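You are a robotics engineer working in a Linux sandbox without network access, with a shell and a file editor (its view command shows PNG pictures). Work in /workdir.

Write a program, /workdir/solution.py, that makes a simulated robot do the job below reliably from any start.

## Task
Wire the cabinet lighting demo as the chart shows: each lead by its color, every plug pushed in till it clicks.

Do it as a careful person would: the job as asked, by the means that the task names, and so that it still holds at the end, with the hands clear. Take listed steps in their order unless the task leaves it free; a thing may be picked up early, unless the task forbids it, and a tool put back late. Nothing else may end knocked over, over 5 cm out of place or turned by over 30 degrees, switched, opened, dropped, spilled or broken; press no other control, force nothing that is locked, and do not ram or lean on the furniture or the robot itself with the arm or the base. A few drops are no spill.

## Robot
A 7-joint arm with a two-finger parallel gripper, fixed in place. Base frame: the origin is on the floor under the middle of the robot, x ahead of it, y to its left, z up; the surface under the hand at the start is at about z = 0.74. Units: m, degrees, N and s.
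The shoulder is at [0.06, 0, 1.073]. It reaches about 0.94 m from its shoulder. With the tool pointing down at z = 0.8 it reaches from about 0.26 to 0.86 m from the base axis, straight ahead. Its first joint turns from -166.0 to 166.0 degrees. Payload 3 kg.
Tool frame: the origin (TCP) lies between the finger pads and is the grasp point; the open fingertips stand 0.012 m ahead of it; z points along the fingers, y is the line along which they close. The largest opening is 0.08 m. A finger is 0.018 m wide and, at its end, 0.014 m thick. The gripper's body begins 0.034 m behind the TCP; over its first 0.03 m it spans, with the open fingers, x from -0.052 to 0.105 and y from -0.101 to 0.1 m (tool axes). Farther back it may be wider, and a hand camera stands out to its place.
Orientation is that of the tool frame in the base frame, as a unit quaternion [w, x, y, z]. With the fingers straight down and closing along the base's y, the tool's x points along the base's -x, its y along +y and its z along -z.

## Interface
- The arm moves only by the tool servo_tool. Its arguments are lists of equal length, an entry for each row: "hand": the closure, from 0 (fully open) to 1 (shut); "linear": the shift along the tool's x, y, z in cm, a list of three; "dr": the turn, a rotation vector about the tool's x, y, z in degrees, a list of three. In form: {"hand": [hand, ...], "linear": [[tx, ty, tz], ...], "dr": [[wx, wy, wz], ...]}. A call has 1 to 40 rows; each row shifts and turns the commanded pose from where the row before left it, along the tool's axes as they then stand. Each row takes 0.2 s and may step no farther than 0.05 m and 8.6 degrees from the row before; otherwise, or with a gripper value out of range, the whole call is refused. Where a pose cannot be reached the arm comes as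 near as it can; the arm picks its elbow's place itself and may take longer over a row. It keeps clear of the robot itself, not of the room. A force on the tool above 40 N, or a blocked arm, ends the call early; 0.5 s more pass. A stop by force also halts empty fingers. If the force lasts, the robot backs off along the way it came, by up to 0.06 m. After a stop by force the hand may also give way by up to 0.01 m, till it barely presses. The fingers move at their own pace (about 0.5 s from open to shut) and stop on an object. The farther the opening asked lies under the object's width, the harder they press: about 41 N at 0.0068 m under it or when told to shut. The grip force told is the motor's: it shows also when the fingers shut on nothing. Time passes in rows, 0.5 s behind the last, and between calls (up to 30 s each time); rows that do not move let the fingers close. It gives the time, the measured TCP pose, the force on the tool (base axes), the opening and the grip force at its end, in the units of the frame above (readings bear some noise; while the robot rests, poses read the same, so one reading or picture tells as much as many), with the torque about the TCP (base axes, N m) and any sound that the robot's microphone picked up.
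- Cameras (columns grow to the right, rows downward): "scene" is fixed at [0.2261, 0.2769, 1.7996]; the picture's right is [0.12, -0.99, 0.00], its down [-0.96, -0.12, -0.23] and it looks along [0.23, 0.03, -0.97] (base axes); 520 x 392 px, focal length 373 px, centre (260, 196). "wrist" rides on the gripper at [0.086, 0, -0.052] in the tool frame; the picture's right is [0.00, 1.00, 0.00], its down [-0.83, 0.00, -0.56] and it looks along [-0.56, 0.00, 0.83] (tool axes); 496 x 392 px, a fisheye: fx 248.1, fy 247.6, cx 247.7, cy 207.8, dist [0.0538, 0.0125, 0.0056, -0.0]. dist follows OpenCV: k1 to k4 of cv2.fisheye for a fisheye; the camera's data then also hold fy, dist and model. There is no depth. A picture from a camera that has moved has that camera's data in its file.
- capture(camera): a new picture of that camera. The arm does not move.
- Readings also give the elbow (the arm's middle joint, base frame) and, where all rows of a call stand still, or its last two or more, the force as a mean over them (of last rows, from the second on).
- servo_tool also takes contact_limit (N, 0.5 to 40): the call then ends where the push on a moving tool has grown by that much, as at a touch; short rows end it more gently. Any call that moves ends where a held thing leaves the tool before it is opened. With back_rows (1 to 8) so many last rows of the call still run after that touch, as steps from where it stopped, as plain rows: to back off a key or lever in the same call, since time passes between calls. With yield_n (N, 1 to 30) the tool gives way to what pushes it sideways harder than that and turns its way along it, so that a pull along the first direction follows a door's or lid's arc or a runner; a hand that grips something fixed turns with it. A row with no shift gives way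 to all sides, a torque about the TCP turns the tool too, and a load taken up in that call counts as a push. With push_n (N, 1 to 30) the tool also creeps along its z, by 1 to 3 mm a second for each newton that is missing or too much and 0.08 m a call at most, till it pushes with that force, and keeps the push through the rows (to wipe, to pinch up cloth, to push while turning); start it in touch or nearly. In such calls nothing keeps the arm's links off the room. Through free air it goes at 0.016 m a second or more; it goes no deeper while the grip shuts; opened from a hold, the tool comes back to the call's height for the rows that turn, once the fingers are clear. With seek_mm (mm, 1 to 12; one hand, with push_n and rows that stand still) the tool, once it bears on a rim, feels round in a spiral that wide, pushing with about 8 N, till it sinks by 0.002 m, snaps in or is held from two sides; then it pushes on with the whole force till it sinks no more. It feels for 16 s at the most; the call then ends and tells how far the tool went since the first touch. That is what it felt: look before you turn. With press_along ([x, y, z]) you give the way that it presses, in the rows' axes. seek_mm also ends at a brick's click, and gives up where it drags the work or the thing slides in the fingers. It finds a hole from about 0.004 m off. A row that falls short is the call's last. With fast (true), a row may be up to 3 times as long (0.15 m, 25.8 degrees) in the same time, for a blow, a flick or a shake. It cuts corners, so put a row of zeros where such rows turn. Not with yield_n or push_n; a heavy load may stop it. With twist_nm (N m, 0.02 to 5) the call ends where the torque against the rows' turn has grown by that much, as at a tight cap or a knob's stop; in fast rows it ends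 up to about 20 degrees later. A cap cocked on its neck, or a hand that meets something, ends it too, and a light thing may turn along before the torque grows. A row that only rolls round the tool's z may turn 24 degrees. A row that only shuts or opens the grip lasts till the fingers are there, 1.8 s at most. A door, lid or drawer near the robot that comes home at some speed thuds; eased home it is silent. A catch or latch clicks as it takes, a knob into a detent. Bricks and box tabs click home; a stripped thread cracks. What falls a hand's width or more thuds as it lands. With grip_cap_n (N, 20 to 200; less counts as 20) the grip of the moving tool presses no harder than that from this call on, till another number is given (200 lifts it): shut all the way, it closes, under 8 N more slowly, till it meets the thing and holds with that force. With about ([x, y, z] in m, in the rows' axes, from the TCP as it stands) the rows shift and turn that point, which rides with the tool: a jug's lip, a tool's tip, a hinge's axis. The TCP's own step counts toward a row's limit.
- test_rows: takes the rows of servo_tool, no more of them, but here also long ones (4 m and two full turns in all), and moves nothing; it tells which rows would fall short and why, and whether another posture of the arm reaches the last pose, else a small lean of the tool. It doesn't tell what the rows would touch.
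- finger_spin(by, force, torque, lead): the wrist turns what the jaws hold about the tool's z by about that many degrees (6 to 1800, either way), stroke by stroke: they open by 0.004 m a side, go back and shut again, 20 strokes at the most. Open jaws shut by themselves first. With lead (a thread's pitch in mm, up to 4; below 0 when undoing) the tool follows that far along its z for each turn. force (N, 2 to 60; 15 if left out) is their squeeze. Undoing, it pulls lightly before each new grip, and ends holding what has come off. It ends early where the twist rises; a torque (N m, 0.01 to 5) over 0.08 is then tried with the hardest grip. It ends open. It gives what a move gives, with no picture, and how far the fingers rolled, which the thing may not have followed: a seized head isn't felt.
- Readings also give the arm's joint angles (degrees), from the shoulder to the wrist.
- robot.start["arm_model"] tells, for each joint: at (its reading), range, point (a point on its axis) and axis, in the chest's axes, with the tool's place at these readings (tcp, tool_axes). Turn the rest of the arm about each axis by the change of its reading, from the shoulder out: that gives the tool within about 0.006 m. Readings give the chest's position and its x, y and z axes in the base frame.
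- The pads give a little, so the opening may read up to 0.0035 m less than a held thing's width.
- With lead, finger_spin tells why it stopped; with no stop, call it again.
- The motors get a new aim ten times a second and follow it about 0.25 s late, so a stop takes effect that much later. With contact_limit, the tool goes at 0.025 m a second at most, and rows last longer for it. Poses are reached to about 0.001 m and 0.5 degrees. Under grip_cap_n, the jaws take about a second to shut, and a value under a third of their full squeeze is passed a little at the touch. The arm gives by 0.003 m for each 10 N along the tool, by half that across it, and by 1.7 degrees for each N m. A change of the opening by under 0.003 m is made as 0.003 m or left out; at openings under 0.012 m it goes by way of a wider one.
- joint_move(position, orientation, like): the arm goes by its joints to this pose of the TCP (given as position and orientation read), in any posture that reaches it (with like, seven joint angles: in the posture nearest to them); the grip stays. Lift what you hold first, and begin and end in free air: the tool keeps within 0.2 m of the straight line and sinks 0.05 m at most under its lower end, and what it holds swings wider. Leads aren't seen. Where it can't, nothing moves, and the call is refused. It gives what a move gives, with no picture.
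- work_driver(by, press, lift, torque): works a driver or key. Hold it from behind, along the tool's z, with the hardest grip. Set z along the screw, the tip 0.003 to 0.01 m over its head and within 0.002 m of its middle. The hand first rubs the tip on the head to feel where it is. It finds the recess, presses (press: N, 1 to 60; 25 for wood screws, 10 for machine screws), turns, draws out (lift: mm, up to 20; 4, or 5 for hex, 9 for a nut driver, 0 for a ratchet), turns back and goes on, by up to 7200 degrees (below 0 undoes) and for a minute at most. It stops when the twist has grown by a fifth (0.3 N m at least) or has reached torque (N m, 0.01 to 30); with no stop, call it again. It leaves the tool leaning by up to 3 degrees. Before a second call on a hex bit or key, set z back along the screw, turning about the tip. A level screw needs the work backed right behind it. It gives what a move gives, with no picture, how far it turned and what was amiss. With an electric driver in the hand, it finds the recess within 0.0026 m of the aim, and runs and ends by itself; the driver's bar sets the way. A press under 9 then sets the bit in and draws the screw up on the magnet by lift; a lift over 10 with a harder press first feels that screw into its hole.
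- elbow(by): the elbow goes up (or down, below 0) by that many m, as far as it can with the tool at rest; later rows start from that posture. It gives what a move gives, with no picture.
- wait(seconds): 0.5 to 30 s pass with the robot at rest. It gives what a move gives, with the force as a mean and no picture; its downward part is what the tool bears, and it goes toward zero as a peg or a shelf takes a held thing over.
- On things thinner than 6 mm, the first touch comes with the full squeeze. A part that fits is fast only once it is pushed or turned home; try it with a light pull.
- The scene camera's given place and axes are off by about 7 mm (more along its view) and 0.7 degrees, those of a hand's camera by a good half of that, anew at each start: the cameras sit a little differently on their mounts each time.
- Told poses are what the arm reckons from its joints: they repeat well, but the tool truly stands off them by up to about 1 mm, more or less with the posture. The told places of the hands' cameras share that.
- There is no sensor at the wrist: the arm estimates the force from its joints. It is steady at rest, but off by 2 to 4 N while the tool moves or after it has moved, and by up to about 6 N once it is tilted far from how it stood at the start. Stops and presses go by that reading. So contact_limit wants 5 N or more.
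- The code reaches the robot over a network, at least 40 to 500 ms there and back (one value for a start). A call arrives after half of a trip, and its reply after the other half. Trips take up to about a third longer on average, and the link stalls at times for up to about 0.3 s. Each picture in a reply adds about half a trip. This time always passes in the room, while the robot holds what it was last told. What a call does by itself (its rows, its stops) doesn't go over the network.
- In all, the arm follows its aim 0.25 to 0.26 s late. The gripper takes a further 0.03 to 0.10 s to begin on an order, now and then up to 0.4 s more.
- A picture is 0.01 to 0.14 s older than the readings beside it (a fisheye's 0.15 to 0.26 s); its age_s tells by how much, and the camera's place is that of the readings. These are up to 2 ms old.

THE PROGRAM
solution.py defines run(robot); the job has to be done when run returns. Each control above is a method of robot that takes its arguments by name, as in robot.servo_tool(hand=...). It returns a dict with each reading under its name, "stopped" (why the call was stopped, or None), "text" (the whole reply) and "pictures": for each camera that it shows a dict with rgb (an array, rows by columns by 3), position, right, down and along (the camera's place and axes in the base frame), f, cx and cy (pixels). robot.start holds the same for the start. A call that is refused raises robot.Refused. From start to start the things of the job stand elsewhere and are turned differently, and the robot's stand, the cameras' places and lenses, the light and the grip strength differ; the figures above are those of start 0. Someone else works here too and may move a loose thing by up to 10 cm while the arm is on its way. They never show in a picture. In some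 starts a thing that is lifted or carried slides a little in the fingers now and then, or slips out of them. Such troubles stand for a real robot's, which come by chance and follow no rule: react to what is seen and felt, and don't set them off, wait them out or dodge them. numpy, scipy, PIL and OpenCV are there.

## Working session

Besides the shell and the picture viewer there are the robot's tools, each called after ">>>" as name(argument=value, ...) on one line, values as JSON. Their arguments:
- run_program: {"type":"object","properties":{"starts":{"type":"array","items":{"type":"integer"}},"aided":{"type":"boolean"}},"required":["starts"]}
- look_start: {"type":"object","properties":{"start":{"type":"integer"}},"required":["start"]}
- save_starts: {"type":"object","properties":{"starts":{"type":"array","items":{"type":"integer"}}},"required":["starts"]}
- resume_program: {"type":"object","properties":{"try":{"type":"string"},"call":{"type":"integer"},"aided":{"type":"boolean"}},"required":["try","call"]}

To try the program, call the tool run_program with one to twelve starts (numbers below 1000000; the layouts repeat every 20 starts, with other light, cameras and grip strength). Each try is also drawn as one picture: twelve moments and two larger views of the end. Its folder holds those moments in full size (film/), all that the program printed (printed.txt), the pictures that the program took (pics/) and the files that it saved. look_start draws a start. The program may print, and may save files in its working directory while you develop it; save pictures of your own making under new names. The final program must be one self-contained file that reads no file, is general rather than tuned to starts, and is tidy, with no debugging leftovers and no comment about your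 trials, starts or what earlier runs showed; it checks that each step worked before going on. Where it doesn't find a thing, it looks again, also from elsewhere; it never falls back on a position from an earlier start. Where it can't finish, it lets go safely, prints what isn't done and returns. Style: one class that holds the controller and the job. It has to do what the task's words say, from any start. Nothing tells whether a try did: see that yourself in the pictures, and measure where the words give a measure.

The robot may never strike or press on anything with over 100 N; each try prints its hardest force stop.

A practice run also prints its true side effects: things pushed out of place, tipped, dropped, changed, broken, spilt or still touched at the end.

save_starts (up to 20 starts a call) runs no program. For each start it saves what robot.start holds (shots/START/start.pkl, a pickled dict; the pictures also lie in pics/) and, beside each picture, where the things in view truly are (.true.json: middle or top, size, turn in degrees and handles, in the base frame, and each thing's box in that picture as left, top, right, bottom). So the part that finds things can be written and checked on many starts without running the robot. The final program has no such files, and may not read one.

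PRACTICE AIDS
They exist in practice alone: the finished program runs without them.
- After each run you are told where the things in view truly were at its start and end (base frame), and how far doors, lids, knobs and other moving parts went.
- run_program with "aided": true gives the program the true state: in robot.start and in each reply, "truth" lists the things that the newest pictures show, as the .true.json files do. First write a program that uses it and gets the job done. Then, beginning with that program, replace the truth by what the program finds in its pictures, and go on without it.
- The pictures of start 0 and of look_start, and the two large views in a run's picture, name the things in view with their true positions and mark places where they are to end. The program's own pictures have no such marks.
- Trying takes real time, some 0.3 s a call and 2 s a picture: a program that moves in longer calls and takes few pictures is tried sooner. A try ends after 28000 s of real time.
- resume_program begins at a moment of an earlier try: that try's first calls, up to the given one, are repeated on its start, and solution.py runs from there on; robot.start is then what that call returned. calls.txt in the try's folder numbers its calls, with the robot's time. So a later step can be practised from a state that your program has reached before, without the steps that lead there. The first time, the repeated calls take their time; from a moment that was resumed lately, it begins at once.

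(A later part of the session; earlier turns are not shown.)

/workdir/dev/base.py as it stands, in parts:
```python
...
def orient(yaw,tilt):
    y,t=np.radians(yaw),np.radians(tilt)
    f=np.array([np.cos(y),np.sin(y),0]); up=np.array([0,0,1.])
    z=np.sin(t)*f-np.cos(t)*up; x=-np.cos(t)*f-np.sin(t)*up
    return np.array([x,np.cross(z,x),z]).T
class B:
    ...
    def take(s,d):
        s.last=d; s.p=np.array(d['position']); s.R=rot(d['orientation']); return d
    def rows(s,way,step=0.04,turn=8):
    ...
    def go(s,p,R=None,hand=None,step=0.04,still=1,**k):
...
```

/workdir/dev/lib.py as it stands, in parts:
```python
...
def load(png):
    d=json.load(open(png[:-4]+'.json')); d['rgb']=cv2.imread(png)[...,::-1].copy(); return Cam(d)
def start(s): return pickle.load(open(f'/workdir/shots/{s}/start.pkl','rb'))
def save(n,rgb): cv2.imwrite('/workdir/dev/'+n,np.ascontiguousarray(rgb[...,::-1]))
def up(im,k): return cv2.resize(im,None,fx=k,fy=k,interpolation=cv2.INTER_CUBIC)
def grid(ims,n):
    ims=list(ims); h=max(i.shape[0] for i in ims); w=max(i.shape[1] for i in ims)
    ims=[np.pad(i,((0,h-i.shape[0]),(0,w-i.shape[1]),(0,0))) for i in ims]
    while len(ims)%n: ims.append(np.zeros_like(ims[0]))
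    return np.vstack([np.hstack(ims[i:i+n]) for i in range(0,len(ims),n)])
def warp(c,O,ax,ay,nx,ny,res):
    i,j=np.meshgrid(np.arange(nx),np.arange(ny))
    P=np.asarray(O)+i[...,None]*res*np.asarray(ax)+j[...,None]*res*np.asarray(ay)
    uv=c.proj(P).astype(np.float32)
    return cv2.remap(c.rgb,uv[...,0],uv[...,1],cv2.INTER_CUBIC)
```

View /workdir/dev/t.png

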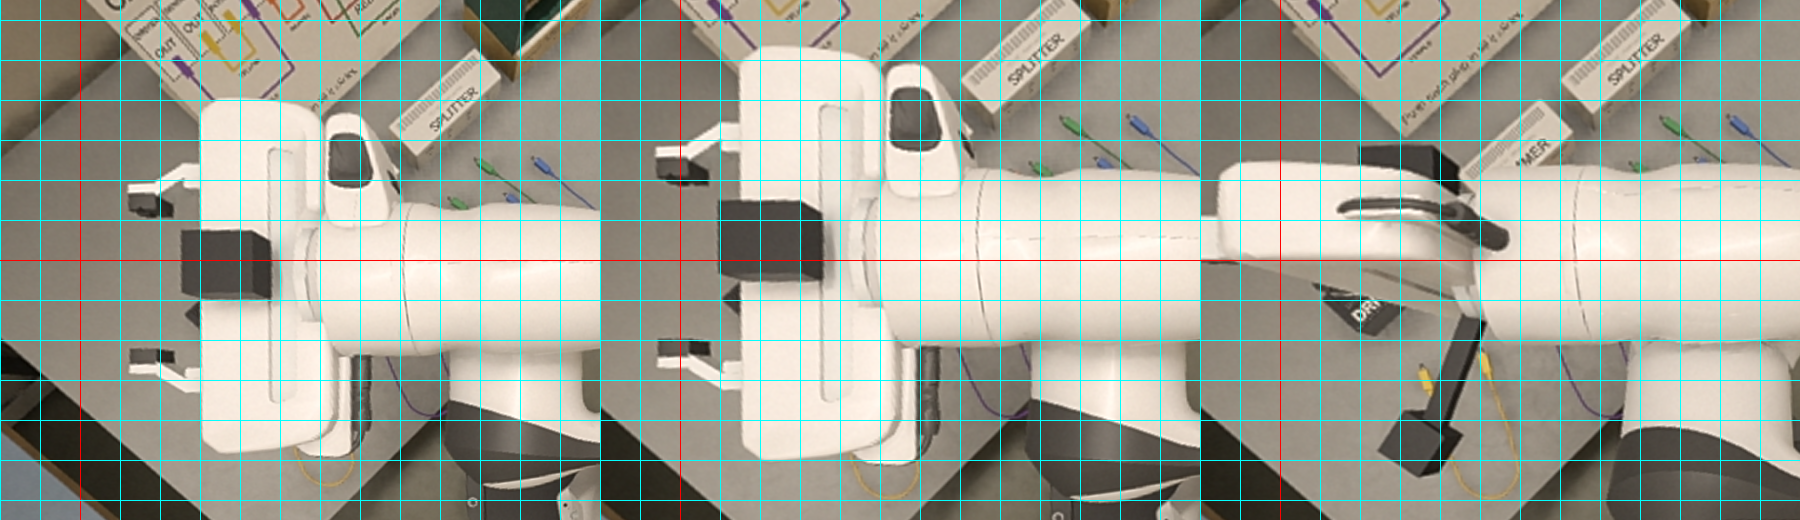

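```bash
cd /workdir/dev; cat > m3.py <<'E'
from lib import *
fs=sorted(glob.glob('../runs/002_start0/pics/*wrist.png'))
x=pickle.load(open('x0.pkl','rb'))
def cam(f):
    c=load(f); c.p=c.p+c.R@x[:3]; c.R=c.R@Rot.from_rotvec(x[3:6]).as_matrix(); return c
cs=[cam(f) for f in fs]
def gr(im,step,x0=0,y0=0):
    im=im.copy()
    for k in range(x0%step,im.shape[1],step): im[::3,k]=(255,0,0) if k==x0 else (0,255,255)
    for k in range(y0%step,im.shape[0],step): im[k,::3]=(255,0,0) if k==y0 else (0,255,255)
    return im
a=np.radians(16); d=np.array([np.cos(a),np.sin(a),0]); e=np.array([d[1],-d[0],0]); z=np.array([0,0,1.])
P=np.array([0.283,0.473,0.746])
a1=gr(warp(cs[14],P-0.04*d-0.015*e,d,e,800,300,0.0001),50,400,150)
a2=gr(warp(cs[14],P-0.04*d-0.015*e+0.005*z,d,e,800,300,0.0001),50,400,150)
O=np.array([0.321,0.616,0.74]); a=np.radians(45.3); n=np.array([np.cos(a),np.sin(a),0]); u=np.array([n[1],-n[0],0])
O=O-0.0045*n; a=np.radians(45.05); n=np.array([np.cos(a),np.sin(a),0]); u=np.array([n[1],-n[0],0])
f=np.hstack([warp(cs[i],O+s0*u+0.08*z,u,-z,int(round((s1-s0)/0.0005)),180,0.0005) for i,s0,s1 in [(1,-0.01,0.11),(2,0.11,0.21),(10,0.21,0.40),(8,0.40,0.63),(7,0.63,0.84)]])
t=np.hstack([warp(cs[i],O+s0*u+0.066*z+0.1*n,u,-n,int(round((s1-s0)/0.0005)),240,0.0005) for i,s0,s1 in [(12,-0.01,0.11),(11,0.11,0.21),(10,0.21,0.40),(8,0.40,0.63),(7,0.63,0.84)]])
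cb=np.hstack([gr(warp(cs[0],O+0.6*u+0.3*z+dn*n,u,-z,560,600,0.0005),40) for dn in (0,0.01,0.02)])
save('t.png',np.vstack([np.pad(i,((0,0),(0,1700-i.shape[1]),(0,0))) for i in [np.hstack([a1,a2]),gr(f,20,20,160),gr(t,20,20,200),cb]]))
print(O,n)
E
python3 m3.py
```

```text
[0.31783472 0.6128014  0.74      ] [0.70648944 0.70772358 0.        ]
```

View /workdir/dev/t.png

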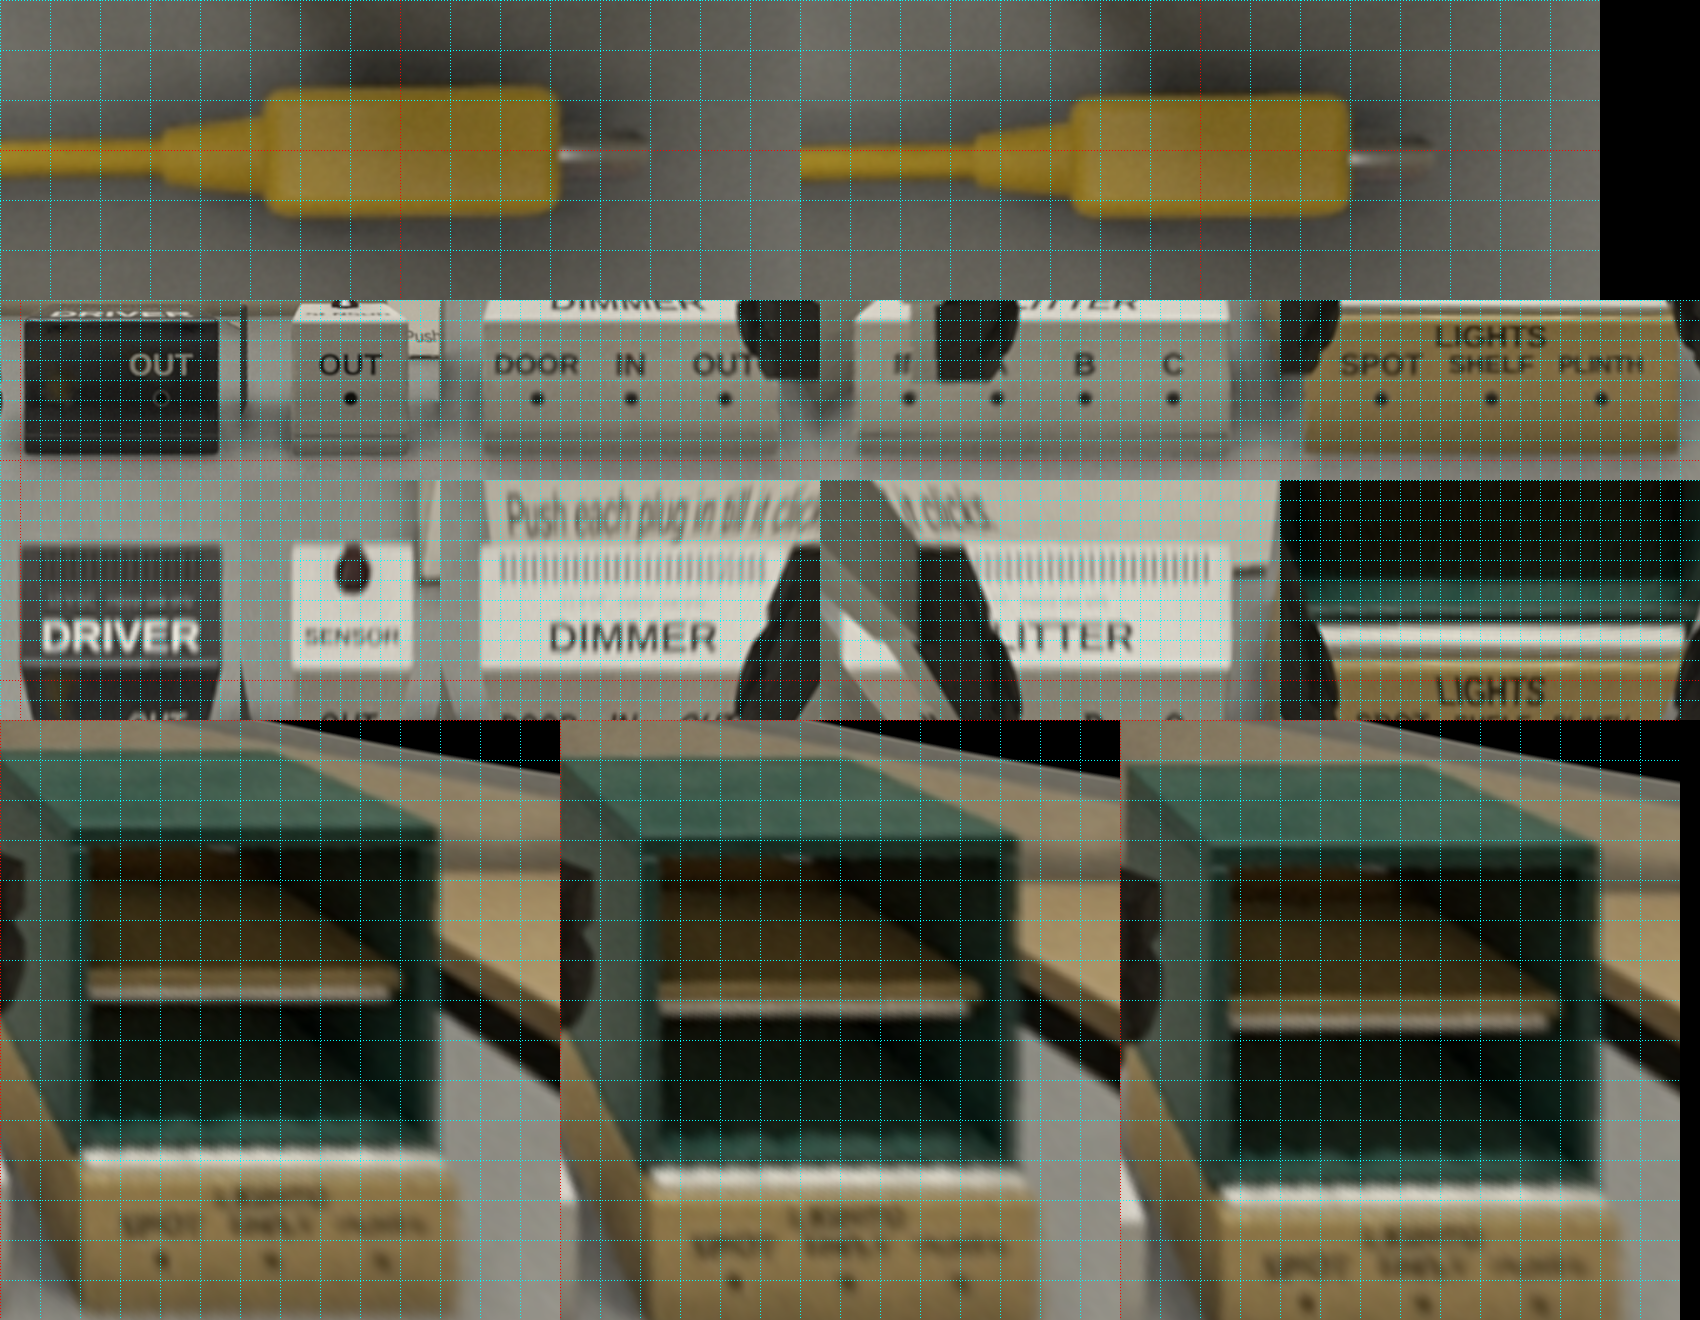

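```bash
cd /workdir; cat dev/base.py > solution.py; cat >> solution.py <<'E'
def brief(d): print('   ',[l for l in d['text'].split('\n') if not l.startswith(('joint','chest','elbow','orient','clock','position','ft_'))], [k for k in d if k not in ('text','pictures','position','orientation','force','clock','elbow') and not k.startswith(('joint','chest'))])
def run(robot):
    b=B(robot)
    O=np.array([0.31783472,0.6128014,0.74]); a=np.radians(45.05); n=np.array([np.cos(a),np.sin(a),0]); u=np.array([n[1],-n[0],0]); z=np.array([0,0,1.])
    for P,yaw,s,mode in [((0.283,0.473),16,0.2582,0),((0.26,0.55),16,0.1653,1)]:
        f=np.array([np.cos(np.radians(yaw)),np.sin(np.radians(yaw)),0])
        G=np.r_[P,0.74]-0.006*f+0.016*z
        R=orient(yaw,25)
        b.go(G+0.08*z,R,hand=0.6,still=2); robot.capture(camera='wrist')
        b.go(G+0.01*z,R,step=0.02)
        brief(b.go(G,R,step=0.005,contact_limit=6)); robot.capture(camera='wrist')
        brief(b.go(G,R,hand=1,still=3)); robot.capture(camera='wrist')
        b.go(G+0.05*z,R,step=0.01);robot.capture(camera='wrist')
        R=orient(45.05,25)
        S=O+s*u+0.0305*z+0.010*z-0.020*n
        b.go(S-0.04*n+0.02*z,R,step=0.02,still=2);robot.capture(camera='wrist')
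        b.go(S-0.016*n,R,step=0.01,still=2);robot.capture(camera='wrist');robot.capture(camera='scene')
        if mode==0:
            for k in range(-12,6,2):
                d=b.go(S+0.001*k*n,R,still=2); brief(d)
                if np.linalg.norm(d['force'])>30: break
        else:
            brief(b.go(S-0.004*n,R,step=0.002,contact_limit=6))
            d=b.take(robot.servo_tool(hand=[1]*5,linear=[[0,0,0]]*5,dr=[[0,0,0]]*5,push_n=25,seek_mm=4,press_along=list(map(float,b.R.T@n)))); brief(d); print((b.p-S)@np.array([u,n,z]).T)
        robot.capture(camera='wrist')
        brief(b.go(b.p,hand=0.7,still=3));robot.capture(camera='wrist')
        b.go(b.p+0.06*z-0.03*n,R,step=0.02,still=2);robot.capture(camera='wrist')
E
```

```text
(no output)
```

>>> run_program(starts=[0])

```text
start 0: the program crashed; ended at 34 s after 32 calls; force stops 0; side effects: none; picture: runs/003_start0/film.png
truly, at the start (base frame, m): purple lead middle [0.275, 0.32, 0.743]; purple plug middle [0.36, 0.399, 0.746], turned -67.0 degrees; purple plug middle [0.391, 0.326, 0.746], turned -67.0 degrees; yellow lead middle [0.167, 0.48, 0.743]; yellow plug middle [0.26, 0.55, 0.746], turned -74.0 degrees; yellow plug middle [0.283, 0.473, 0.746], turned -74.0 degrees; orange lead middle [0.433, 0.244, 0.743]; orange plug middle [0.489, 0.346, 0.746], turned -49.0 degrees; orange plug middle [0.541, 0.286, 0.746], turned -49.0 degrees; red lead middle [0.728, -0.13, 0.743]; red plug middle [0.748, -0.015, 0.746], turned -30.0 degrees; red plug middle [0.817, -0.055, 0.746], turned -30.0 degrees; green lead middle [0.531, 0.141, 0.743]; green plug middle [0.558, 0.255, 0.746], turned -33.0 degrees; green plug middle [0.625, 0.211, 0.746], turned -33.0 degrees;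 blue lead middle [0.533, 0.052, 0.744]
truly, at the end (base frame, m): purple lead middle [0.275, 0.319, 0.743]; purple plug middle [0.36, 0.399, 0.746], turned -67.0 degrees; purple plug middle [0.391, 0.326, 0.746], turned -67.0 degrees; yellow lead middle [0.343, 0.4, 0.75]; yellow plug middle [0.271, 0.544, 0.746], turned 9.0 degrees; yellow plug middle [0.491, 0.423, 0.77], turned -44.0 degrees; orange lead middle [0.433, 0.244, 0.743]; orange plug middle [0.489, 0.346, 0.746], turned -49.0 degrees; orange plug middle [0.541, 0.286, 0.746], turned -49.0 degrees; red lead middle [0.728, -0.13, 0.743]; red plug middle [0.748, -0.015, 0.746], turned -30.0 degrees; red plug middle [0.817, -0.055, 0.746], turned -30.0 degrees; green lead middle [0.531, 0.141, 0.743]; green plug middle [0.558, 0.255, 0.746], turned -33.0 degrees; green plug middle [0.625, 0.211, 0.746], turned -33.0 degrees; blue lead middle [0.533, 0.052, 0.744]
rce']
go [0.4864 0.4162 0.7805] err mm [-0.8  1.1 -0.8] deg [-0.19 -0.07 -0.36] F [-13.2, 0.8, -3.5] w 0.011 40.8 None [] t 24.5
    ['force: [-13.2, 0.8, -3.5]', 'mean force: [-13.61, 0.57, -3.47]', 'grip_width: 0.011', 'finger_force: 40.8', 'heard: snap'] ['stopped', 'mean force', 'ft_torque', 'grip_width', 'finger_force', 'heard']
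go [0.4879 0.4176 0.7805] err mm [-1.7  0.3 -0.2] deg [-0.2   0.27  0.21] F [-18.2, 0.5, -5.4] w 0.011 41.1 None [] t 25.7
    ['force: [-18.2, 0.5, -5.4]', 'mean force: [-17.97, 0.32, -5.45]', 'grip_width: 0.011', 'finger_force: 41.1'] ['stopped', 'mean force', 'ft_torque', 'grip_width', 'finger_force']
go [0.4893 0.4191 0.7805] err mm [-3.  -1.3 -0.3] deg [ 0.03  0.15 -0.11] F [-25.0, -4.6, -3.9] w 0.011 41.2 None [] t 26.9
    ['force: [-25.0, -4.6, -3.9]', 'mean force: [-25.05, -4.72, -3.92]', 'grip_width: 0.011', 'finger_force: 41.2'] ['stopped', 'mean force', 'ft_torque', 'grip_width', 'finger_force']
go [0.4863 0.4178 0.7802] err mm [0.6 0.3 0.1] deg [-0.03 -0.01 -0.15] F [-0.5, -0.5, -0.3] w 0.024 0.0 None [] t 29.1
    ['force: [-0.5, -0.5, -0.3]', 'mean force: [-0.67, -0.61, -0.4]', 'grip_width: 0.024', 'finger_force: 0.0'] ['stopped', 'mean force', 'ft_torque', 'grip_width', 'finger_force']
go [0.4657 0.3969 0.8403] err mm [ 9.2 -0.7  2.5] deg [ 1.1  -0.67  0.94] F [0.1, 1.3, -0.9] w 0.024 0.1 None [] t 31.0
go [0.2542 0.5483 0.836 ] err mm [ 173.7 -120.6    4.3] deg [ -9.57  -1.04 -19.93] F [0.5, -0.7, -0.4] w 0.032 0.0 None [] t 32.4
go [0.2542 0.5483 0.766 ] err mm [ 164.9 -115.9   69.6] deg [ -9.18  -1.58 -19.07] F [0.7, 0.4, 1.0] w 0.032 0.2 None [] t 33.4
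Traceback (most recent call last):
  File "solution.py", line 42, in run
    brief(b.go(G,R,step=0.005,contact_limit=6)); robot.capture(camera='wrist')
          ~~~~^^^^^^^^^^^^^^^^^^^^^^^^^^^^^^^^
  File "solution.py", line 29, in go
    d=s.take(s.r.servo_tool(hand=[float(np.clip(s.hand,0,1))]*len(L),linear=L,dr=D,**k))
             ~~~~~~~~~~~~~~^^^^^^^^^^^^^^^^^^^^^^^^^^^^^^^^^^^^^^^^^^^^^^^^^^^^^^^^^^^^
Refused: hand must be a list of 1 to 40 entries
```

```bash
cd /workdir; grep -v "^    \[" runs/003_start0/printed.txt | cut -c1-170 | head -24; grep -n "heard" runs/003_start0/printed.txt | cut -c1-150; cd dev; python3 -c "
from lib import *
fs=sorted(glob.glob('../runs/003_start0/pics/*wrist.png'))
cs=[load(f) for f in fs]
save('t.png',grid([up(c.rgb,1.1) for c in cs[1:10]],3))
"
```

```text
go [0.2772 0.4713 0.836 ] err mm [-0.6  0.2  0.4] deg [-0.22  0.23  0.15] F [1.4, 0.9, 0.8] w 0.032 0.0 None [] t 3.8
go [0.2772 0.4713 0.766 ] err mm [ 0.9 -0.   0. ] deg [ 0.07 -0.32  0.07] F [1.1, 0.4, 1.0] w 0.032 0.1 None [] t 5.7
go [0.2772 0.4713 0.756 ] err mm [-0.7 -0.2  0.2] deg [ 0.42  0.33 -0.1 ] F [1.8, 1.0, 1.2] w 0.032 0.1 None [] t 7.2
go [0.2772 0.4713 0.756 ] err mm [ 0.5 -0.2  0.4] deg [-0.14 -0.32 -0.35] F [-0.2, 0.5, 0.5] w 0.011 40.7 None [] t 8.7
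go [0.2772 0.4713 0.806 ] err mm [ 0.3 -0.1 -0.8] deg [0.08 0.03 0.32] F [0.4, -0.7, 0.0] w 0.011 41.0 None [] t 10.7
go [0.4582 0.3879 0.8005] err mm [-0.4  1.1 -0.2] deg [-0.37 -0.06  0.05] F [1.6, -1.6, -0.7] w 0.011 41.1 None [] t 13.8
go [0.4751 0.4049 0.7805] err mm [ 0.7 -0.4 -0.7] deg [ 0.06  0.14 -0.  ] F [-0.8, -0.4, -0.2] w 0.011 41.1 None [] t 15.8
go [0.478  0.4077 0.7805] err mm [ 0.2 -0.7  0.4] deg [ 0.06  0.14 -0.  ] F [0.9, -0.7, -2.4] w 0.011 41.1 None [] t 17.2
go [0.4794 0.4092 0.7805] err mm [-0.7  0.6 -0.1] deg [ 0.26 -0.14 -0.2 ] F [0.1, 0.0, -2.8] w 0.011 41.0 None [] t 18.4
go [0.4808 0.4106 0.7805] err mm [-0.2 -0.5  0. ] deg [-0.44 -0.08  0.21] F [-0.3, 0.5, 0.4] w 0.011 41.2 None [] t 19.7
go [0.4822 0.412  0.7805] err mm [-1.6  0.6 -0.7] deg [ 0.04  0.03 -0.26] F [-3.3, -0.8, -1.4] w 0.011 40.9 None [] t 20.9
go [0.4836 0.4134 0.7805] err mm [-2.2 -0.1 -0.3] deg [-0.22  0.43 -0.16] F [-9.5, -2.2, -1.8] w 0.011 41.4 None [] t 22.1
go [0.485  0.4148 0.7805] err mm [-2.1  0.1 -0.6] deg [-0.31  0.01 -0.18] F [-13.1, -1.3, -2.9] w 0.011 40.8 None [] t 23.3
go [0.4864 0.4162 0.7805] err mm [-0.8  1.1 -0.8] deg [-0.19 -0.07 -0.36] F [-13.2, 0.8, -3.5] w 0.011 40.8 None [] t 24.5
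go [0.4879 0.4176 0.7805] err mm [-1.7  0.3 -0.2] deg [-0.2   0.27  0.21] F [-18.2, 0.5, -5.4] w 0.011 41.1 None [] t 25.7
go [0.4893 0.4191 0.7805] err mm [-3.  -1.3 -0.3] deg [ 0.03  0.15 -0.11] F [-25.0, -4.6, -3.9] w 0.011 41.2 None [] t 26.9
go [0.4863 0.4178 0.7802] err mm [0.6 0.3 0.1] deg [-0.03 -0.01 -0.15] F [-0.5, -0.5, -0.3] w 0.024 0.0 None [] t 29.1
go [0.4657 0.3969 0.8403] err mm [ 9.2 -0.7  2.5] deg [ 1.1  -0.67  0.94] F [0.1, 1.3, -0.9] w 0.024 0.1 None [] t 31.0
go [0.2542 0.5483 0.836 ] err mm [ 173.7 -120.6    4.3] deg [ -9.57  -1.04 -19.93] F [0.5, -0.7, -0.4] w 0.032 0.0 None [] t 32.4
go [0.2542 0.5483 0.766 ] err mm [ 164.9 -115.9   69.6] deg [ -9.18  -1.58 -19.07] F [0.7, 0.4, 1.0] w 0.032 0.2 None [] t 33.4
Traceback (most recent call last):
23:    ['force: [-13.2, 0.8, -3.5]', 'mean force: [-13.61, 0.57, -3.47]', 'grip_width: 0.011', 'finger_force: 40.8', 'heard: snap'] ['stopped', 'mean 
```

View /workdir/dev/t.png

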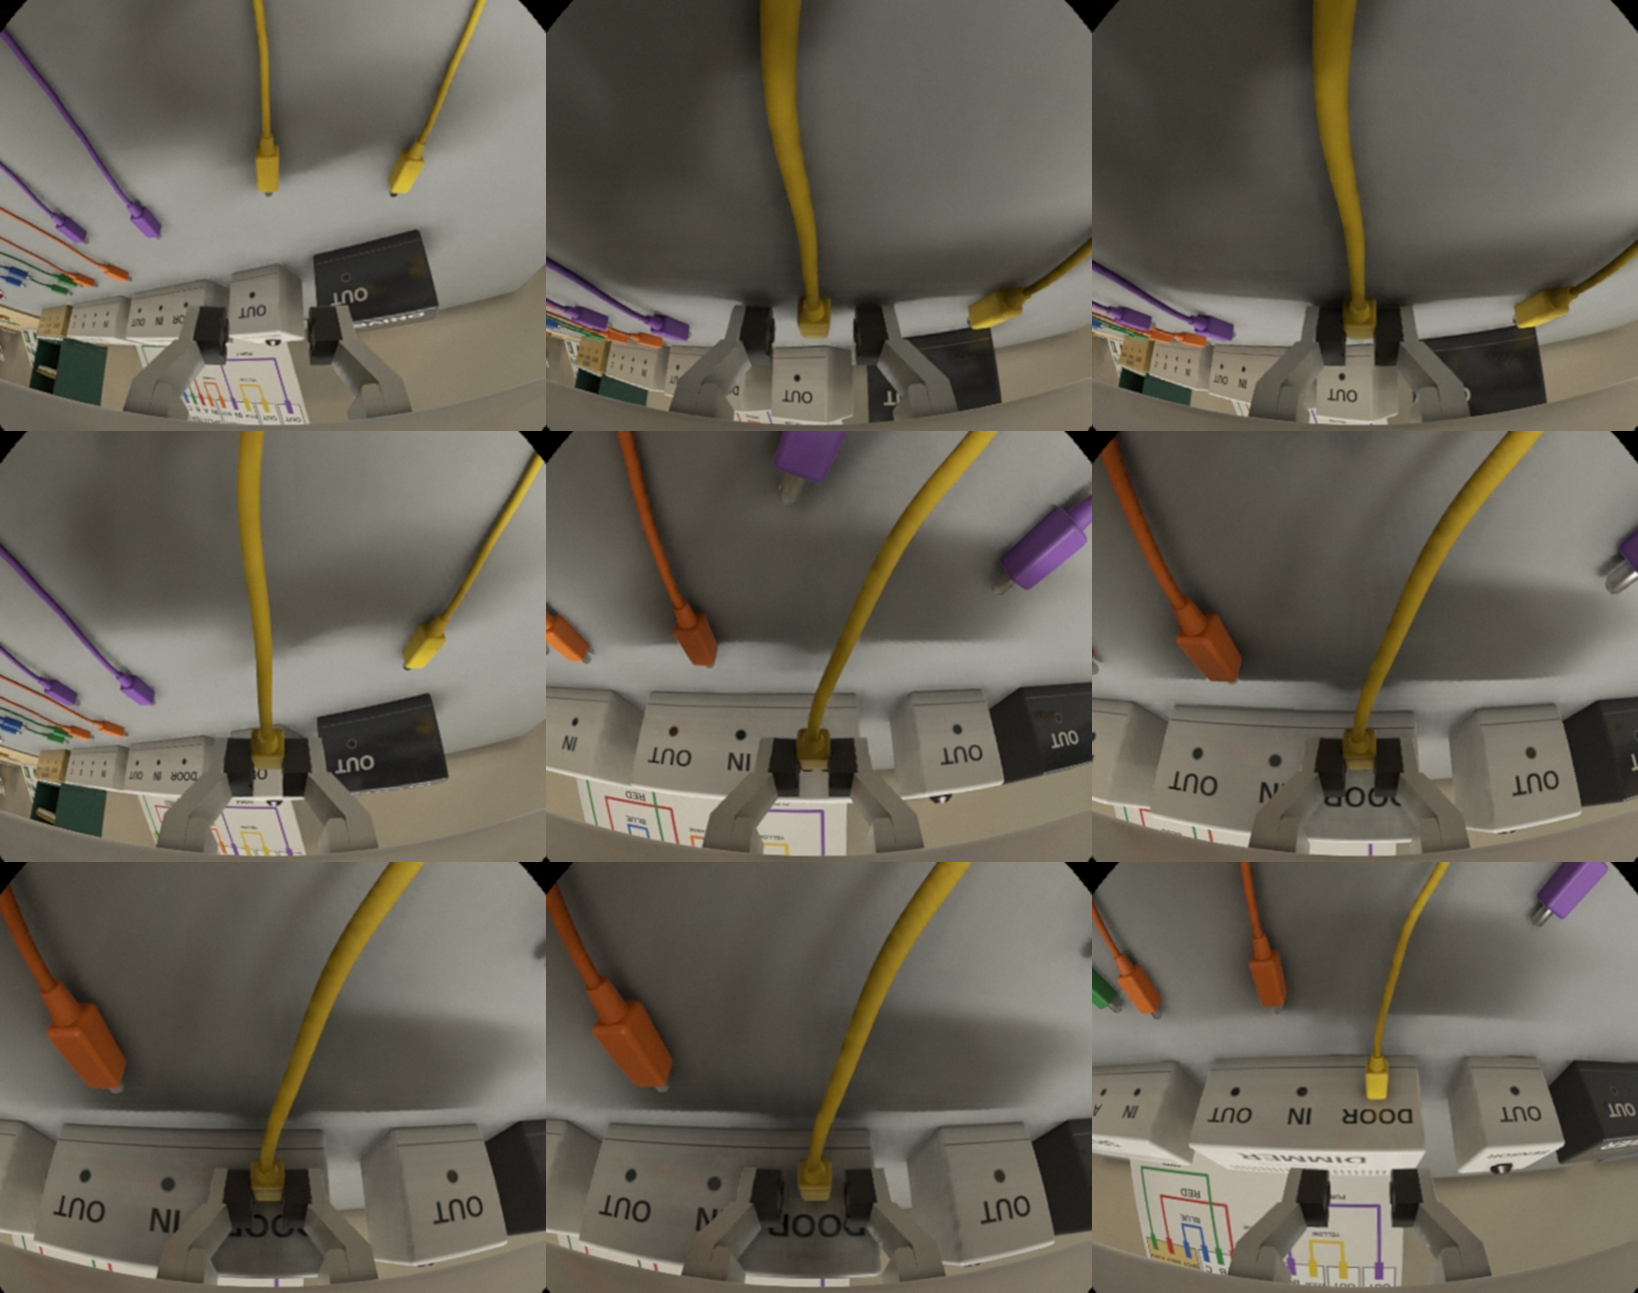

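```bash
cd /workdir; cat runs/003_start0/calls.txt | tr '\n' ';'; cat dev/base.py > solution.py; cat >> solution.py <<'E'
def run(robot):
    b=B(robot)
    O=np.array([0.31783472,0.6128014,0.74]); a=np.radians(45.05); n=np.array([np.cos(a),np.sin(a),0]); u=np.array([n[1],-n[0],0]); z=np.array([0,0,1.])
    print(robot.start['text']); R=orient(45.05,25)
    L,D=b.rows([(b.p+0.06*z-0.03*n,R)],0.02)
    print(robot.test_rows(hand=[0.7]*len(L),linear=L,dr=D))
    d=b.go(b.p+0.06*z-0.03*n,R,step=0.02,still=2);print(d['text'])
    L,D=b.rows([(np.array([0.2542,0.5483,0.836]),orient(16,25))],0.02)
    print(robot.test_rows(hand=[0.7]*len(L),linear=L,dr=D))
    d=b.go(np.array([0.2542,0.5483,0.836]),orient(16,25),step=0.02,still=2);print(d['text'])
E
```

```text
1 3.8 s servo_tool;2 3.9 s capture;3 5.7 s servo_tool;4 7.2 s servo_tool;5 7.2 s capture;6 8.7 s servo_tool;7 8.8 s capture;8 10.7 s servo_tool;9 10.8 s capture;10 13.8 s servo_tool;11 13.9 s capture;12 15.8 s servo_tool;13 15.8 s capture;14 16.0 s capture;15 17.2 s servo_tool;16 18.4 s servo_tool;17 19.7 s servo_tool;18 20.9 s servo_tool;19 22.1 s servo_tool;20 23.3 s servo_tool;21 24.5 s servo_tool;22 25.7 s servo_tool;23 26.9 s servo_tool;24 27.0 s capture;25 29.1 s servo_tool;26 29.2 s capture;27 31.0 s servo_tool;28 31.1 s capture;29 32.4 s servo_tool;30 32.5 s capture;31 33.4 s servo_tool;
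```

>>> resume_program(try="003_start0", call=26)

```text
start 0: the program ran to its end; ended at 33 s after 4 calls; force stops 0; side effects: none; picture: runs/004_start0/film.png
truly, at the start (base frame, m): purple lead middle [0.275, 0.32, 0.743]; purple plug middle [0.36, 0.399, 0.746], turned -67.0 degrees; purple plug middle [0.391, 0.326, 0.746], turned -67.0 degrees; yellow lead middle [0.167, 0.48, 0.743]; yellow plug middle [0.26, 0.55, 0.746], turned -74.0 degrees; yellow plug middle [0.283, 0.473, 0.746], turned -74.0 degrees; orange lead middle [0.433, 0.244, 0.743]; orange plug middle [0.489, 0.346, 0.746], turned -49.0 degrees; orange plug middle [0.541, 0.286, 0.746], turned -49.0 degrees; red lead middle [0.728, -0.13, 0.743]; red plug middle [0.748, -0.015, 0.746], turned -30.0 degrees; red plug middle [0.817, -0.055, 0.746], turned -30.0 degrees; green lead middle [0.531, 0.141, 0.743]; green plug middle [0.558, 0.255, 0.746], turned -33.0 degrees; green plug middle [0.625, 0.211, 0.746], turned -33.0 degrees; blue lead middle [0.533, 0.052, 0.744]
truly, at the end (base frame, m): purple lead middle [0.275, 0.319, 0.743]; purple plug middle [0.36, 0.399, 0.746], turned -67.0 degrees; purple plug middle [0.391, 0.326, 0.746], turned -67.0 degrees; yellow lead middle [0.343, 0.4, 0.75]; yellow plug middle [0.271, 0.544, 0.746], turned 9.0 degrees; yellow plug middle [0.491, 0.423, 0.77], turned -44.0 degrees; orange lead middle [0.433, 0.244, 0.743]; orange plug middle [0.489, 0.346, 0.746], turned -49.0 degrees; orange plug middle [0.541, 0.286, 0.746], turned -49.0 degrees; red lead middle [0.728, -0.13, 0.743]; red plug middle [0.748, -0.015, 0.746], turned -30.0 degrees; red plug middle [0.817, -0.055, 0.746], turned -30.0 degrees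; green lead middle [0.531, 0.141, 0.743]; green plug middle [0.558, 0.255, 0.746], turned -33.0 degrees; green plug middle [0.625, 0.211, 0.746], turned -33.0 degrees; blue lead middle [0.533, 0.052, 0.744]
taken
{'stopped': None, 'text': 'every row is in reach', 'every row is in reach': '', 'pictures': {}}
go [0.4659 0.3969 0.8402] err mm [ 9.2 -0.2  3. ] deg [ 1.02 -0.81  0.85] F [-0.3, -0.3, -0.4] w 0.024 0.1 None [] t 31.1
clock: 31.1
position: [0.4751, 0.3967, 0.8432]
orientation: [0.209, -0.365, 0.904, 0.079]
force: [-0.3, -0.3, -0.4]
mean force: [-0.22, -0.28, -0.38]
ft_torque: [0.0, 0.05, -0.12]
grip_width: 0.024
finger_force: 0.1
joint angles: [70.3, 37.0, -40.3, 114.3, -107.2, -24.5, 112.2]
elbow: [0.191, 0.2079, 1.287]
joints allow a turn about the tool's z of: [10.0, -360.0]
chest position: [-0.0001, -0.0001, 1.0729]
chest axes: [[1.0, 0.0, 0.0], [0.0, 1.0, 0.0], [0.0, 0.0, 1.0]]
{'stopped': None, 'text': 'would fall short: row 4, 5, 6, 7, 8, 9, 10, 11, 12, 13, 14 (row 4: joint 6, 7 at its end (1 is at the shoulder); short by 0.02 m and 2.0 degrees; another posture of the arm reaches the last pose)', 'would fall short': 'row 4, 5, 6, 7, 8, 9, 10, 11, 12, 13, 14 (row 4: joint 6, 7 at its end (1 is at the shoulder); short by 0.02 m and 2.0 degrees; another posture of the arm reaches the last pose)', 'pictures': {}}
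go [0.2542 0.5483 0.836 ] err mm [ 173.6 -120.1    4.6] deg [ -9.35  -1.25 -20.12] F [0.7, -1.4, -0.3] w 0.024 0.1 None [] t 32.6
clock: 32.6
position: [0.4278, 0.4282, 0.8406]
orientation: [0.215, -0.319, 0.92, 0.072]
force: [0.7, -1.4, -0.3]
ft_torque: [0.01, 0.08, -0.01]
grip_width: 0.024
finger_force: 0.1
joint angles: [95.1, 47.8, -61.0, 118.7, -92.9, -32.8, 118.8]
elbow: [0.1092, 0.266, 1.2561]
out of reach, approached as far as the arm can: row 4 (row 4: joint 6, 7 at its end (1 is at the shoulder); short by 0.02 m and 2.0 degrees)
joints allow a turn about the tool's z of: [0.0, -360.0]
chest position: [-0.0002, -0.0001, 1.0729]
chest axes: [[1.0, 0.0001, 0.0], [-0.0001, 1.0, 0.0], [0.0, 0.0, 1.0]]
```

```bash
cd /workdir/dev; cat > kin.py <<'E'
from lib import *
from base import orient
class Arm:
    def __init__(s,st):
        m=st['arm_model']; C=np.array(st['chest position']); s.q0=np.radians(m['at']); s.lim=np.radians(m['range'])
        s.pt=np.array(m['point'])+C; s.ax=np.array(m['axis']); s.ax/=np.linalg.norm(s.ax,axis=1)[:,None]
        s.tcp=np.array(m['tcp'])+C; u,_,vt=np.linalg.svd(np.array(m['tool_axes']).T); s.R0=u@vt
    def fk(s,q):
        R=np.eye(3); t=np.zeros(3); P=[];A=[]
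        Rs=Rot.from_rotvec(s.ax*(q-s.q0)[:,None]).as_matrix()
        for i in range(7):
            P.append(R@s.pt[i]+t); A.append(R@s.ax[i])
            t=t+R@(s.pt[i]-Rs[i]@s.pt[i]); R=R@Rs[i]
        p=R@s.tcp+t; P=np.array(P);A=np.array(A)
        return p,R@s.R0,np.vstack([np.cross(A,p-P).T,A.T]),P
    def ik(s,p,R,q,ref=None,n=60,w=None):
        for _ in range(n):
            pp,RR,J,_=s.fk(q); e=np.r_[p-pp,Rot.from_matrix(R@RR.T).as_rotvec()]
            Ji=J.T@np.linalg.inv(J@J.T+1e-4*np.eye(6)); dq=Ji@e
            if ref is not None: dq+=(np.eye(7)-np.linalg.pinv(J)@J)@(0.3*(ref-q)*(1 if w is None else w))
            q=np.clip(q+dq*min(1,0.3/np.abs(dq).max()),s.lim[:,0],s.lim[:,1])
        return q,np.linalg.norm(e)
if __name__=='__main__':
    A=Arm(start(0))
    print(A.fk(np.radians([70.3, 37.0, -40.3, 114.3, -107.2, -24.5, 112.2]))[0])
    for r in [0.4,0.45,0.5,0.55,0.6,0.65,0.7,0.75,0.8,0.85,0.9,0.95]:
        out=[]
        for t in [-10,0,5,10,15,20,25]:
            q,e=A.ik(np.array([r,0,0.757]),orient(0,t),np.radians([0,20,0,120,0,40,0.]))
            out.append('%4.0f %4.0f%s'%(np.degrees(q[3]),np.degrees(q[5]),' ' if e<1e-3 else '!'))
        print(r,' | '.join(out))
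E
python3 kin.py
```

```text
[0.47527507 0.396966   0.84342193]
0.4  158   15  |  163   -1  |  165   -9  |  167  -18  |  168  -28  |  169  -33! |  170  -33!
0.45  149   20  |  155    5  |  157   -3  |  159  -12  |  161  -21  |  162  -30  |  163  -33!
0.5  140   25  |  146   10  |  149    2  |  151   -6  |  153  -15  |  154  -23  |  155  -32 
0.55  130   30  |  137   15  |  140    7  |  142   -1  |  144   -9  |  146  -17  |  147  -25 
0.6  119   36  |  127   21  |  130   13  |  133    5  |  135   -3  |  137  -11  |  138  -19 
0.65  108   42  |  116   26  |  120   18  |  123   11  |  125    3  |  127   -5  |  129  -13 
0.7   95   48  |  104   32  |  108   24  |  112   16  |  115    9  |  117    1  |  119   -7 
0.75   79   56  |   91   39  |   95   31  |   99   23  |  103   15  |  106    7  |  108   -1 
0.8   56   67  |   73   47  |   80   39  |   85   30  |   89   22  |   92   14  |   95    6 
0.85   17   85! |   45   61  |   57   49  |   65   40  |   71   31  |   76   22  |   80   14 
0.9   17   85! |   17   74! |   17   68! |   17   62! |   39   46  |   51   34  |   58   25 
0.95   17   85! |   17   74! |   17   69! |   17   63! |   17   57! |   17   51! |   18   44!
```

```bash
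cd /workdir; cat dev/base.py > solution.py; sed -n '/^class Arm/,/^if __name/p' dev/kin.py | grep -v '^if __name' >> solution.py; cat >> solution.py <<'E'
def quat(R):
    q=Rot.from_matrix(R).as_quat(); return [float(q[3]),float(q[0]),float(q[1]),float(q[2])]
def run(robot):
    import io,contextlib
    b=B(robot); A=Arm(robot.start)
    def go(p,R,n=1,**k):
        p0,R0=b.p,b.R; rv=Rot.from_matrix(R0.T@R).as_rotvec()
        for i in range(1,n+1):
            pi=p0+(np.array(p)-p0)*i/n
            with contextlib.redirect_stdout(io.StringIO()): d=b.go(pi,R0@Rot.from_rotvec(rv*i/n).as_matrix(),**k)
            print('s',b.p.round(3),d['joint angles'],'err %.1f'%(np.linalg.norm(b.p-pi)*1e3),d['clock'])
    def jm(p,R):
        p=np.array(p); az=np.degrees(np.arctan2(p[1],p[0]-0.06)); ref=np.radians([az,20,0,120,0,20,0])
        q,e=A.ik(p,R,ref,ref,w=np.array([0,0,1,0,1,0,0]))
        try:
            d=b.take(robot.joint_move(position=list(map(float,p)),orientation=quat(R),like=list(map(float,np.degrees(q)))))
            print('J',np.degrees(q).round(0),d['joint angles'],'err',((b.p-p)*1e3).round(1),d['clock'],d['stopped'])
        except robot.Refused as e: print('refused',e)
    go([0.277,0.471,0.83],orient(16,20),5)
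    go([0.277,0.471,0.79],orient(16,20),1)
    go([0.475,0.405,0.80],orient(45,20),5)
    go([0.475,0.405,0.80],orient(45,20),2,still=10)
    go([0.625,0.211,0.82],orient(57,20),4)
    go([0.625,0.211,0.78],orient(57,20),1)
    go([0.80,0.02,0.80],orient(45,20),4)
    go([0.55,0.1,0.80],orient(70,20),4)
    jm([0.55,0.1,0.84],orient(70,20))
    go([0.55,0.1,0.78],orient(70,20),2)
    jm([0.55,0.1,0.78],orient(70,20))
    jm([0.277,0.471,0.83],orient(16,20))
    go([0.277,0.471,0.78],orient(16,20),2)
    go([0.475,0.405,0.80],orient(45,20),4)
    jm([0.475,0.405,0.80],orient(45,20))
    go([0.45,0.38,0.84],orient(45,20),2)
E
```

```text
(no output)
```

>>> run_program(starts=[0])

```text
start 0: the program ran to its end; ended at 57 s after 40 calls; force stops 1, the hardest at 40 N; side effects: none; picture: runs/005_start0/film.png
truly, at the start (base frame, m): purple lead middle [0.275, 0.32, 0.743]; purple plug middle [0.36, 0.399, 0.746], turned -67.0 degrees; purple plug middle [0.391, 0.326, 0.746], turned -67.0 degrees; yellow lead middle [0.167, 0.48, 0.743]; yellow plug middle [0.26, 0.55, 0.746], turned -74.0 degrees; yellow plug middle [0.283, 0.473, 0.746], turned -74.0 degrees; orange lead middle [0.433, 0.244, 0.743]; orange plug middle [0.489, 0.346, 0.746], turned -49.0 degrees; orange plug middle [0.541, 0.286, 0.746], turned -49.0 degrees; red lead middle [0.728, -0.13, 0.743]; red plug middle [0.748, -0.015, 0.746], turned -30.0 degrees; red plug middle [0.817, -0.055, 0.746], turned -30.0 degrees; green lead middle [0.531, 0.141, 0.743]; green plug middle [0.558, 0.255, 0.746], turned -33.0 degrees; green plug middle [0.625, 0.211, 0.746], turned -33.0 degrees; blue lead middle [0.533, 0.052, 0.744]
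truly, at the end (base frame, m): purple lead middle [0.275, 0.32, 0.743]; purple plug middle [0.36, 0.399, 0.746], turned -67.0 degrees; purple plug middle [0.389, 0.331, 0.746], turned -63.0 degrees; yellow lead middle [0.167, 0.48, 0.743]; yellow plug middle [0.26, 0.55, 0.746], turned -74.0 degrees; yellow plug middle [0.283, 0.473, 0.746], turned -74.0 degrees; orange lead middle [0.394, 0.294, 0.743]; orange plug middle [0.477, 0.368, 0.746], turned -61.0 degrees; orange plug middle [0.482, 0.353, 0.746], turned -43.0 degrees; red lead middle [0.728, -0.13, 0.743]; red plug middle [0.748, -0.015, 0.746], turned -30.0 degrees; red plug middle [0.817, -0.055, 0.746], turned -30.0 degrees; green lead middle [0.473, 0.211, 0.743]; green plug middle [0.486, 0.339, 0.746], turned -39.0 degrees; green plug middle [0.621, 0.212, 0.746], turned -72.0 degrees; blue lead middle [0.463, 0.157, 0.744]
 [0.475 0.405 0.8  ] [6.9, 36.8, 29.8, 123.9, -74.7, 11.9, 55.9] err 0.4 20.0
s [0.512 0.356 0.805] [-2.1, 36.7, 31.8, 125.5, -69.8, 10.1, 41.3] err 0.4 21.3
s [0.55  0.308 0.811] [-13.2, 38.2, 36.8, 125.9, -63.1, 11.1, 24.0] err 1.3 22.5
s [0.587 0.26  0.814] [-24.6, 41.9, 42.7, 124.4, -59.5, 14.1, 9.9] err 0.8 23.7
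s [0.625 0.211 0.821] [-33.8, 45.8, 48.0, 121.3, -53.9, 19.8, -6.0] err 0.6 24.9
s [0.625 0.211 0.78 ] [-29.0, 49.6, 41.9, 118.8, -57.4, 16.0, -3.9] err 0.3 26.2
s [0.669 0.162 0.785] [-34.4, 52.9, 44.2, 113.7, -53.7, 20.2, -10.6] err 1.0 27.6
s [0.712 0.116 0.79 ] [-37.0, 55.7, 45.1, 107.1, -49.9, 24.2, -16.2] err 0.7 28.9
s [0.757 0.068 0.795] [-39.0, 60.2, 46.7, 98.1, -47.5, 29.8, -21.4] err 0.7 30.1
s [0.8  0.02 0.8 ] [-38.6, 64.2, 46.7, 87.7, -43.9, 34.5, -26.3] err 0.7 31.3
s [0.738 0.041 0.8  ] [-44.6, 58.4, 48.5, 103.0, -47.5, 29.3, -26.1] err 1.1 32.5
s [0.675 0.059 0.8  ] [-49.4, 53.1, 50.1, 115.8, -49.4, 25.3, -27.9] err 0.9 33.7
s [0.612 0.08  0.8  ] [-54.0, 49.4, 52.3, 126.9, -53.0, 21.8, -28.5] err 0.5 34.9
s [0.55 0.1  0.8 ] [-56.9, 44.7, 53.3, 137.1, -56.2, 17.3, -29.6] err 0.2 36.1
J [-20.  18.  30. 141.  33.  16. -93.] [-19.7, 17.6, 30.0, 141.4, 32.9, 16.2, -92.7] err [-0.3  0.2  0.1] 39.2 None
s [0.55 0.1  0.81] [-19.4, 23.1, 29.7, 140.4, 32.6, 11.9, -94.2] err 0.4 40.2
s [0.55 0.1  0.78] [-20.7, 29.0, 30.8, 139.2, 33.1, 7.3, -97.0] err 0.2 41.2
J [-31.  32.  36. 141.   5.   5. -75.] [-31.0, 32.1, 36.2, 140.7, 3.1, 5.7, -73.4] err [ 0.4 -0.3  0.4] 42.7 None
J [106.  24. -38. 141. -14.   9.  70.] [0.7, 29.2, 18.4, 141.3, -0.1, 5.6, -41.1] err [ 228.1 -284.   -72.9] 44.9 the force on the tool passed its limit at 40 N (the readings are from after the stop); the commanded pose is now the measured one
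s [0.39  0.328 0.77 ] [46.5, 25.8, 3.1, 148.5, 20.8, -9.7, -9.2] err 1.9 46.8
s [0.276 0.471 0.78 ] [116.0, 38.6, -38.3, 135.9, 41.3, 6.6, 28.9] err 0.5 48.6
s [0.327 0.455 0.786] [100.0, 34.3, -29.5, 136.6, 38.9, 0.4, 14.6] err 0.9 49.9
s [0.376 0.438 0.789] [83.4, 31.7, -20.6, 135.9, 34.4, -2.0, 2.2] err 0.9 51.1
s [0.424 0.422 0.795] [64.6, 30.1, -9.3, 134.3, 29.1, -3.7, -9.6] err 0.9 52.3
s [0.475 0.405 0.8  ] [49.4, 30.4, -1.3, 130.9, 23.4, -1.4, -20.2] err 0.6 53.5
J [ 44.  30.   1. 132.   0.  -2.  -1.] [43.9, 30.2, 0.4, 132.0, 0.0, -2.3, -0.7] err [-0.1  0.5 -0.1] 55.1 None
s [0.463 0.392 0.82 ] [43.6, 25.3, 0.6, 136.5, 0.0, -1.9, -0.8] err 0.9 56.1
s [0.45  0.38  0.839] [42.5, 20.5, 1.6, 140.4, 0.2, -0.7, -1.1] err 0.9 57.1
```

```bash
cd /workdir; cat runs/005_start0/printed.txt | head -24
```

```text
s [0.444 0.126 1.041] [10.3, -25.4, 7.9, 150.1, 3.9, 51.3, 11.8] err 0.5 1.4
s [0.403 0.213 0.988] [15.8, -22.5, 18.0, 156.8, 5.7, 37.3, 22.4] err 0.6 2.8
s [0.36  0.298 0.936] [16.7, -13.0, 31.0, 157.8, 0.1, 23.3, 37.9] err 0.9 4.4
s [0.32  0.385 0.882] [9.4, 5.9, 43.9, 148.6, -45.8, 20.0, 82.5] err 1.3 5.8
s [0.276 0.471 0.83 ] [26.7, 24.2, 36.9, 134.4, -71.2, 29.3, 108.3] err 0.8 7.2
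s [0.277 0.472 0.79 ] [30.5, 30.5, 32.3, 131.5, -80.5, 29.1, 115.4] err 0.6 8.4
s [0.316 0.458 0.792] [26.5, 30.3, 30.3, 131.2, -83.0, 24.5, 107.1] err 0.5 9.6
s [0.357 0.445 0.794] [22.7, 30.9, 28.4, 129.9, -84.2, 20.3, 97.8] err 0.8 10.8
s [0.396 0.432 0.796] [18.3, 32.2, 27.2, 128.3, -82.7, 15.9, 85.4] err 0.4 12.0
s [0.435 0.418 0.798] [12.5, 34.2, 28.1, 126.2, -80.9, 13.2, 72.5] err 0.6 13.2
s [0.475 0.405 0.8  ] [7.0, 36.7, 29.9, 123.8, -74.3, 12.7, 55.9] err 0.5 14.4
s [0.475 0.405 0.8  ] [6.8, 36.8, 30.0, 123.8, -74.2, 12.6, 55.3] err 0.1 17.2
s [0.475 0.405 0.8  ] [6.9, 36.8, 29.8, 123.9, -74.7, 11.9, 55.9] err 0.4 20.0
s [0.512 0.356 0.805] [-2.1, 36.7, 31.8, 125.5, -69.8, 10.1, 41.3] err 0.4 21.3
s [0.55  0.308 0.811] [-13.2, 38.2, 36.8, 125.9, -63.1, 11.1, 24.0] err 1.3 22.5
s [0.587 0.26  0.814] [-24.6, 41.9, 42.7, 124.4, -59.5, 14.1, 9.9] err 0.8 23.7
s [0.625 0.211 0.821] [-33.8, 45.8, 48.0, 121.3, -53.9, 19.8, -6.0] err 0.6 24.9
s [0.625 0.211 0.78 ] [-29.0, 49.6, 41.9, 118.8, -57.4, 16.0, -3.9] err 0.3 26.2
s [0.669 0.162 0.785] [-34.4, 52.9, 44.2, 113.7, -53.7, 20.2, -10.6] err 1.0 27.6
s [0.712 0.116 0.79 ] [-37.0, 55.7, 45.1, 107.1, -49.9, 24.2, -16.2] err 0.7 28.9
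s [0.757 0.068 0.795] [-39.0, 60.2, 46.7, 98.1, -47.5, 29.8, -21.4] err 0.7 30.1
s [0.8  0.02 0.8 ] [-38.6, 64.2, 46.7, 87.7, -43.9, 34.5, -26.3] err 0.7 31.3
s [0.738 0.041 0.8  ] [-44.6, 58.4, 48.5, 103.0, -47.5, 29.3, -26.1] err 1.1 32.5
s [0.675 0.059 0.8  ] [-49.4, 53.1, 50.1, 115.8, -49.4, 25.3, -27.9] err 0.9 33.7
```

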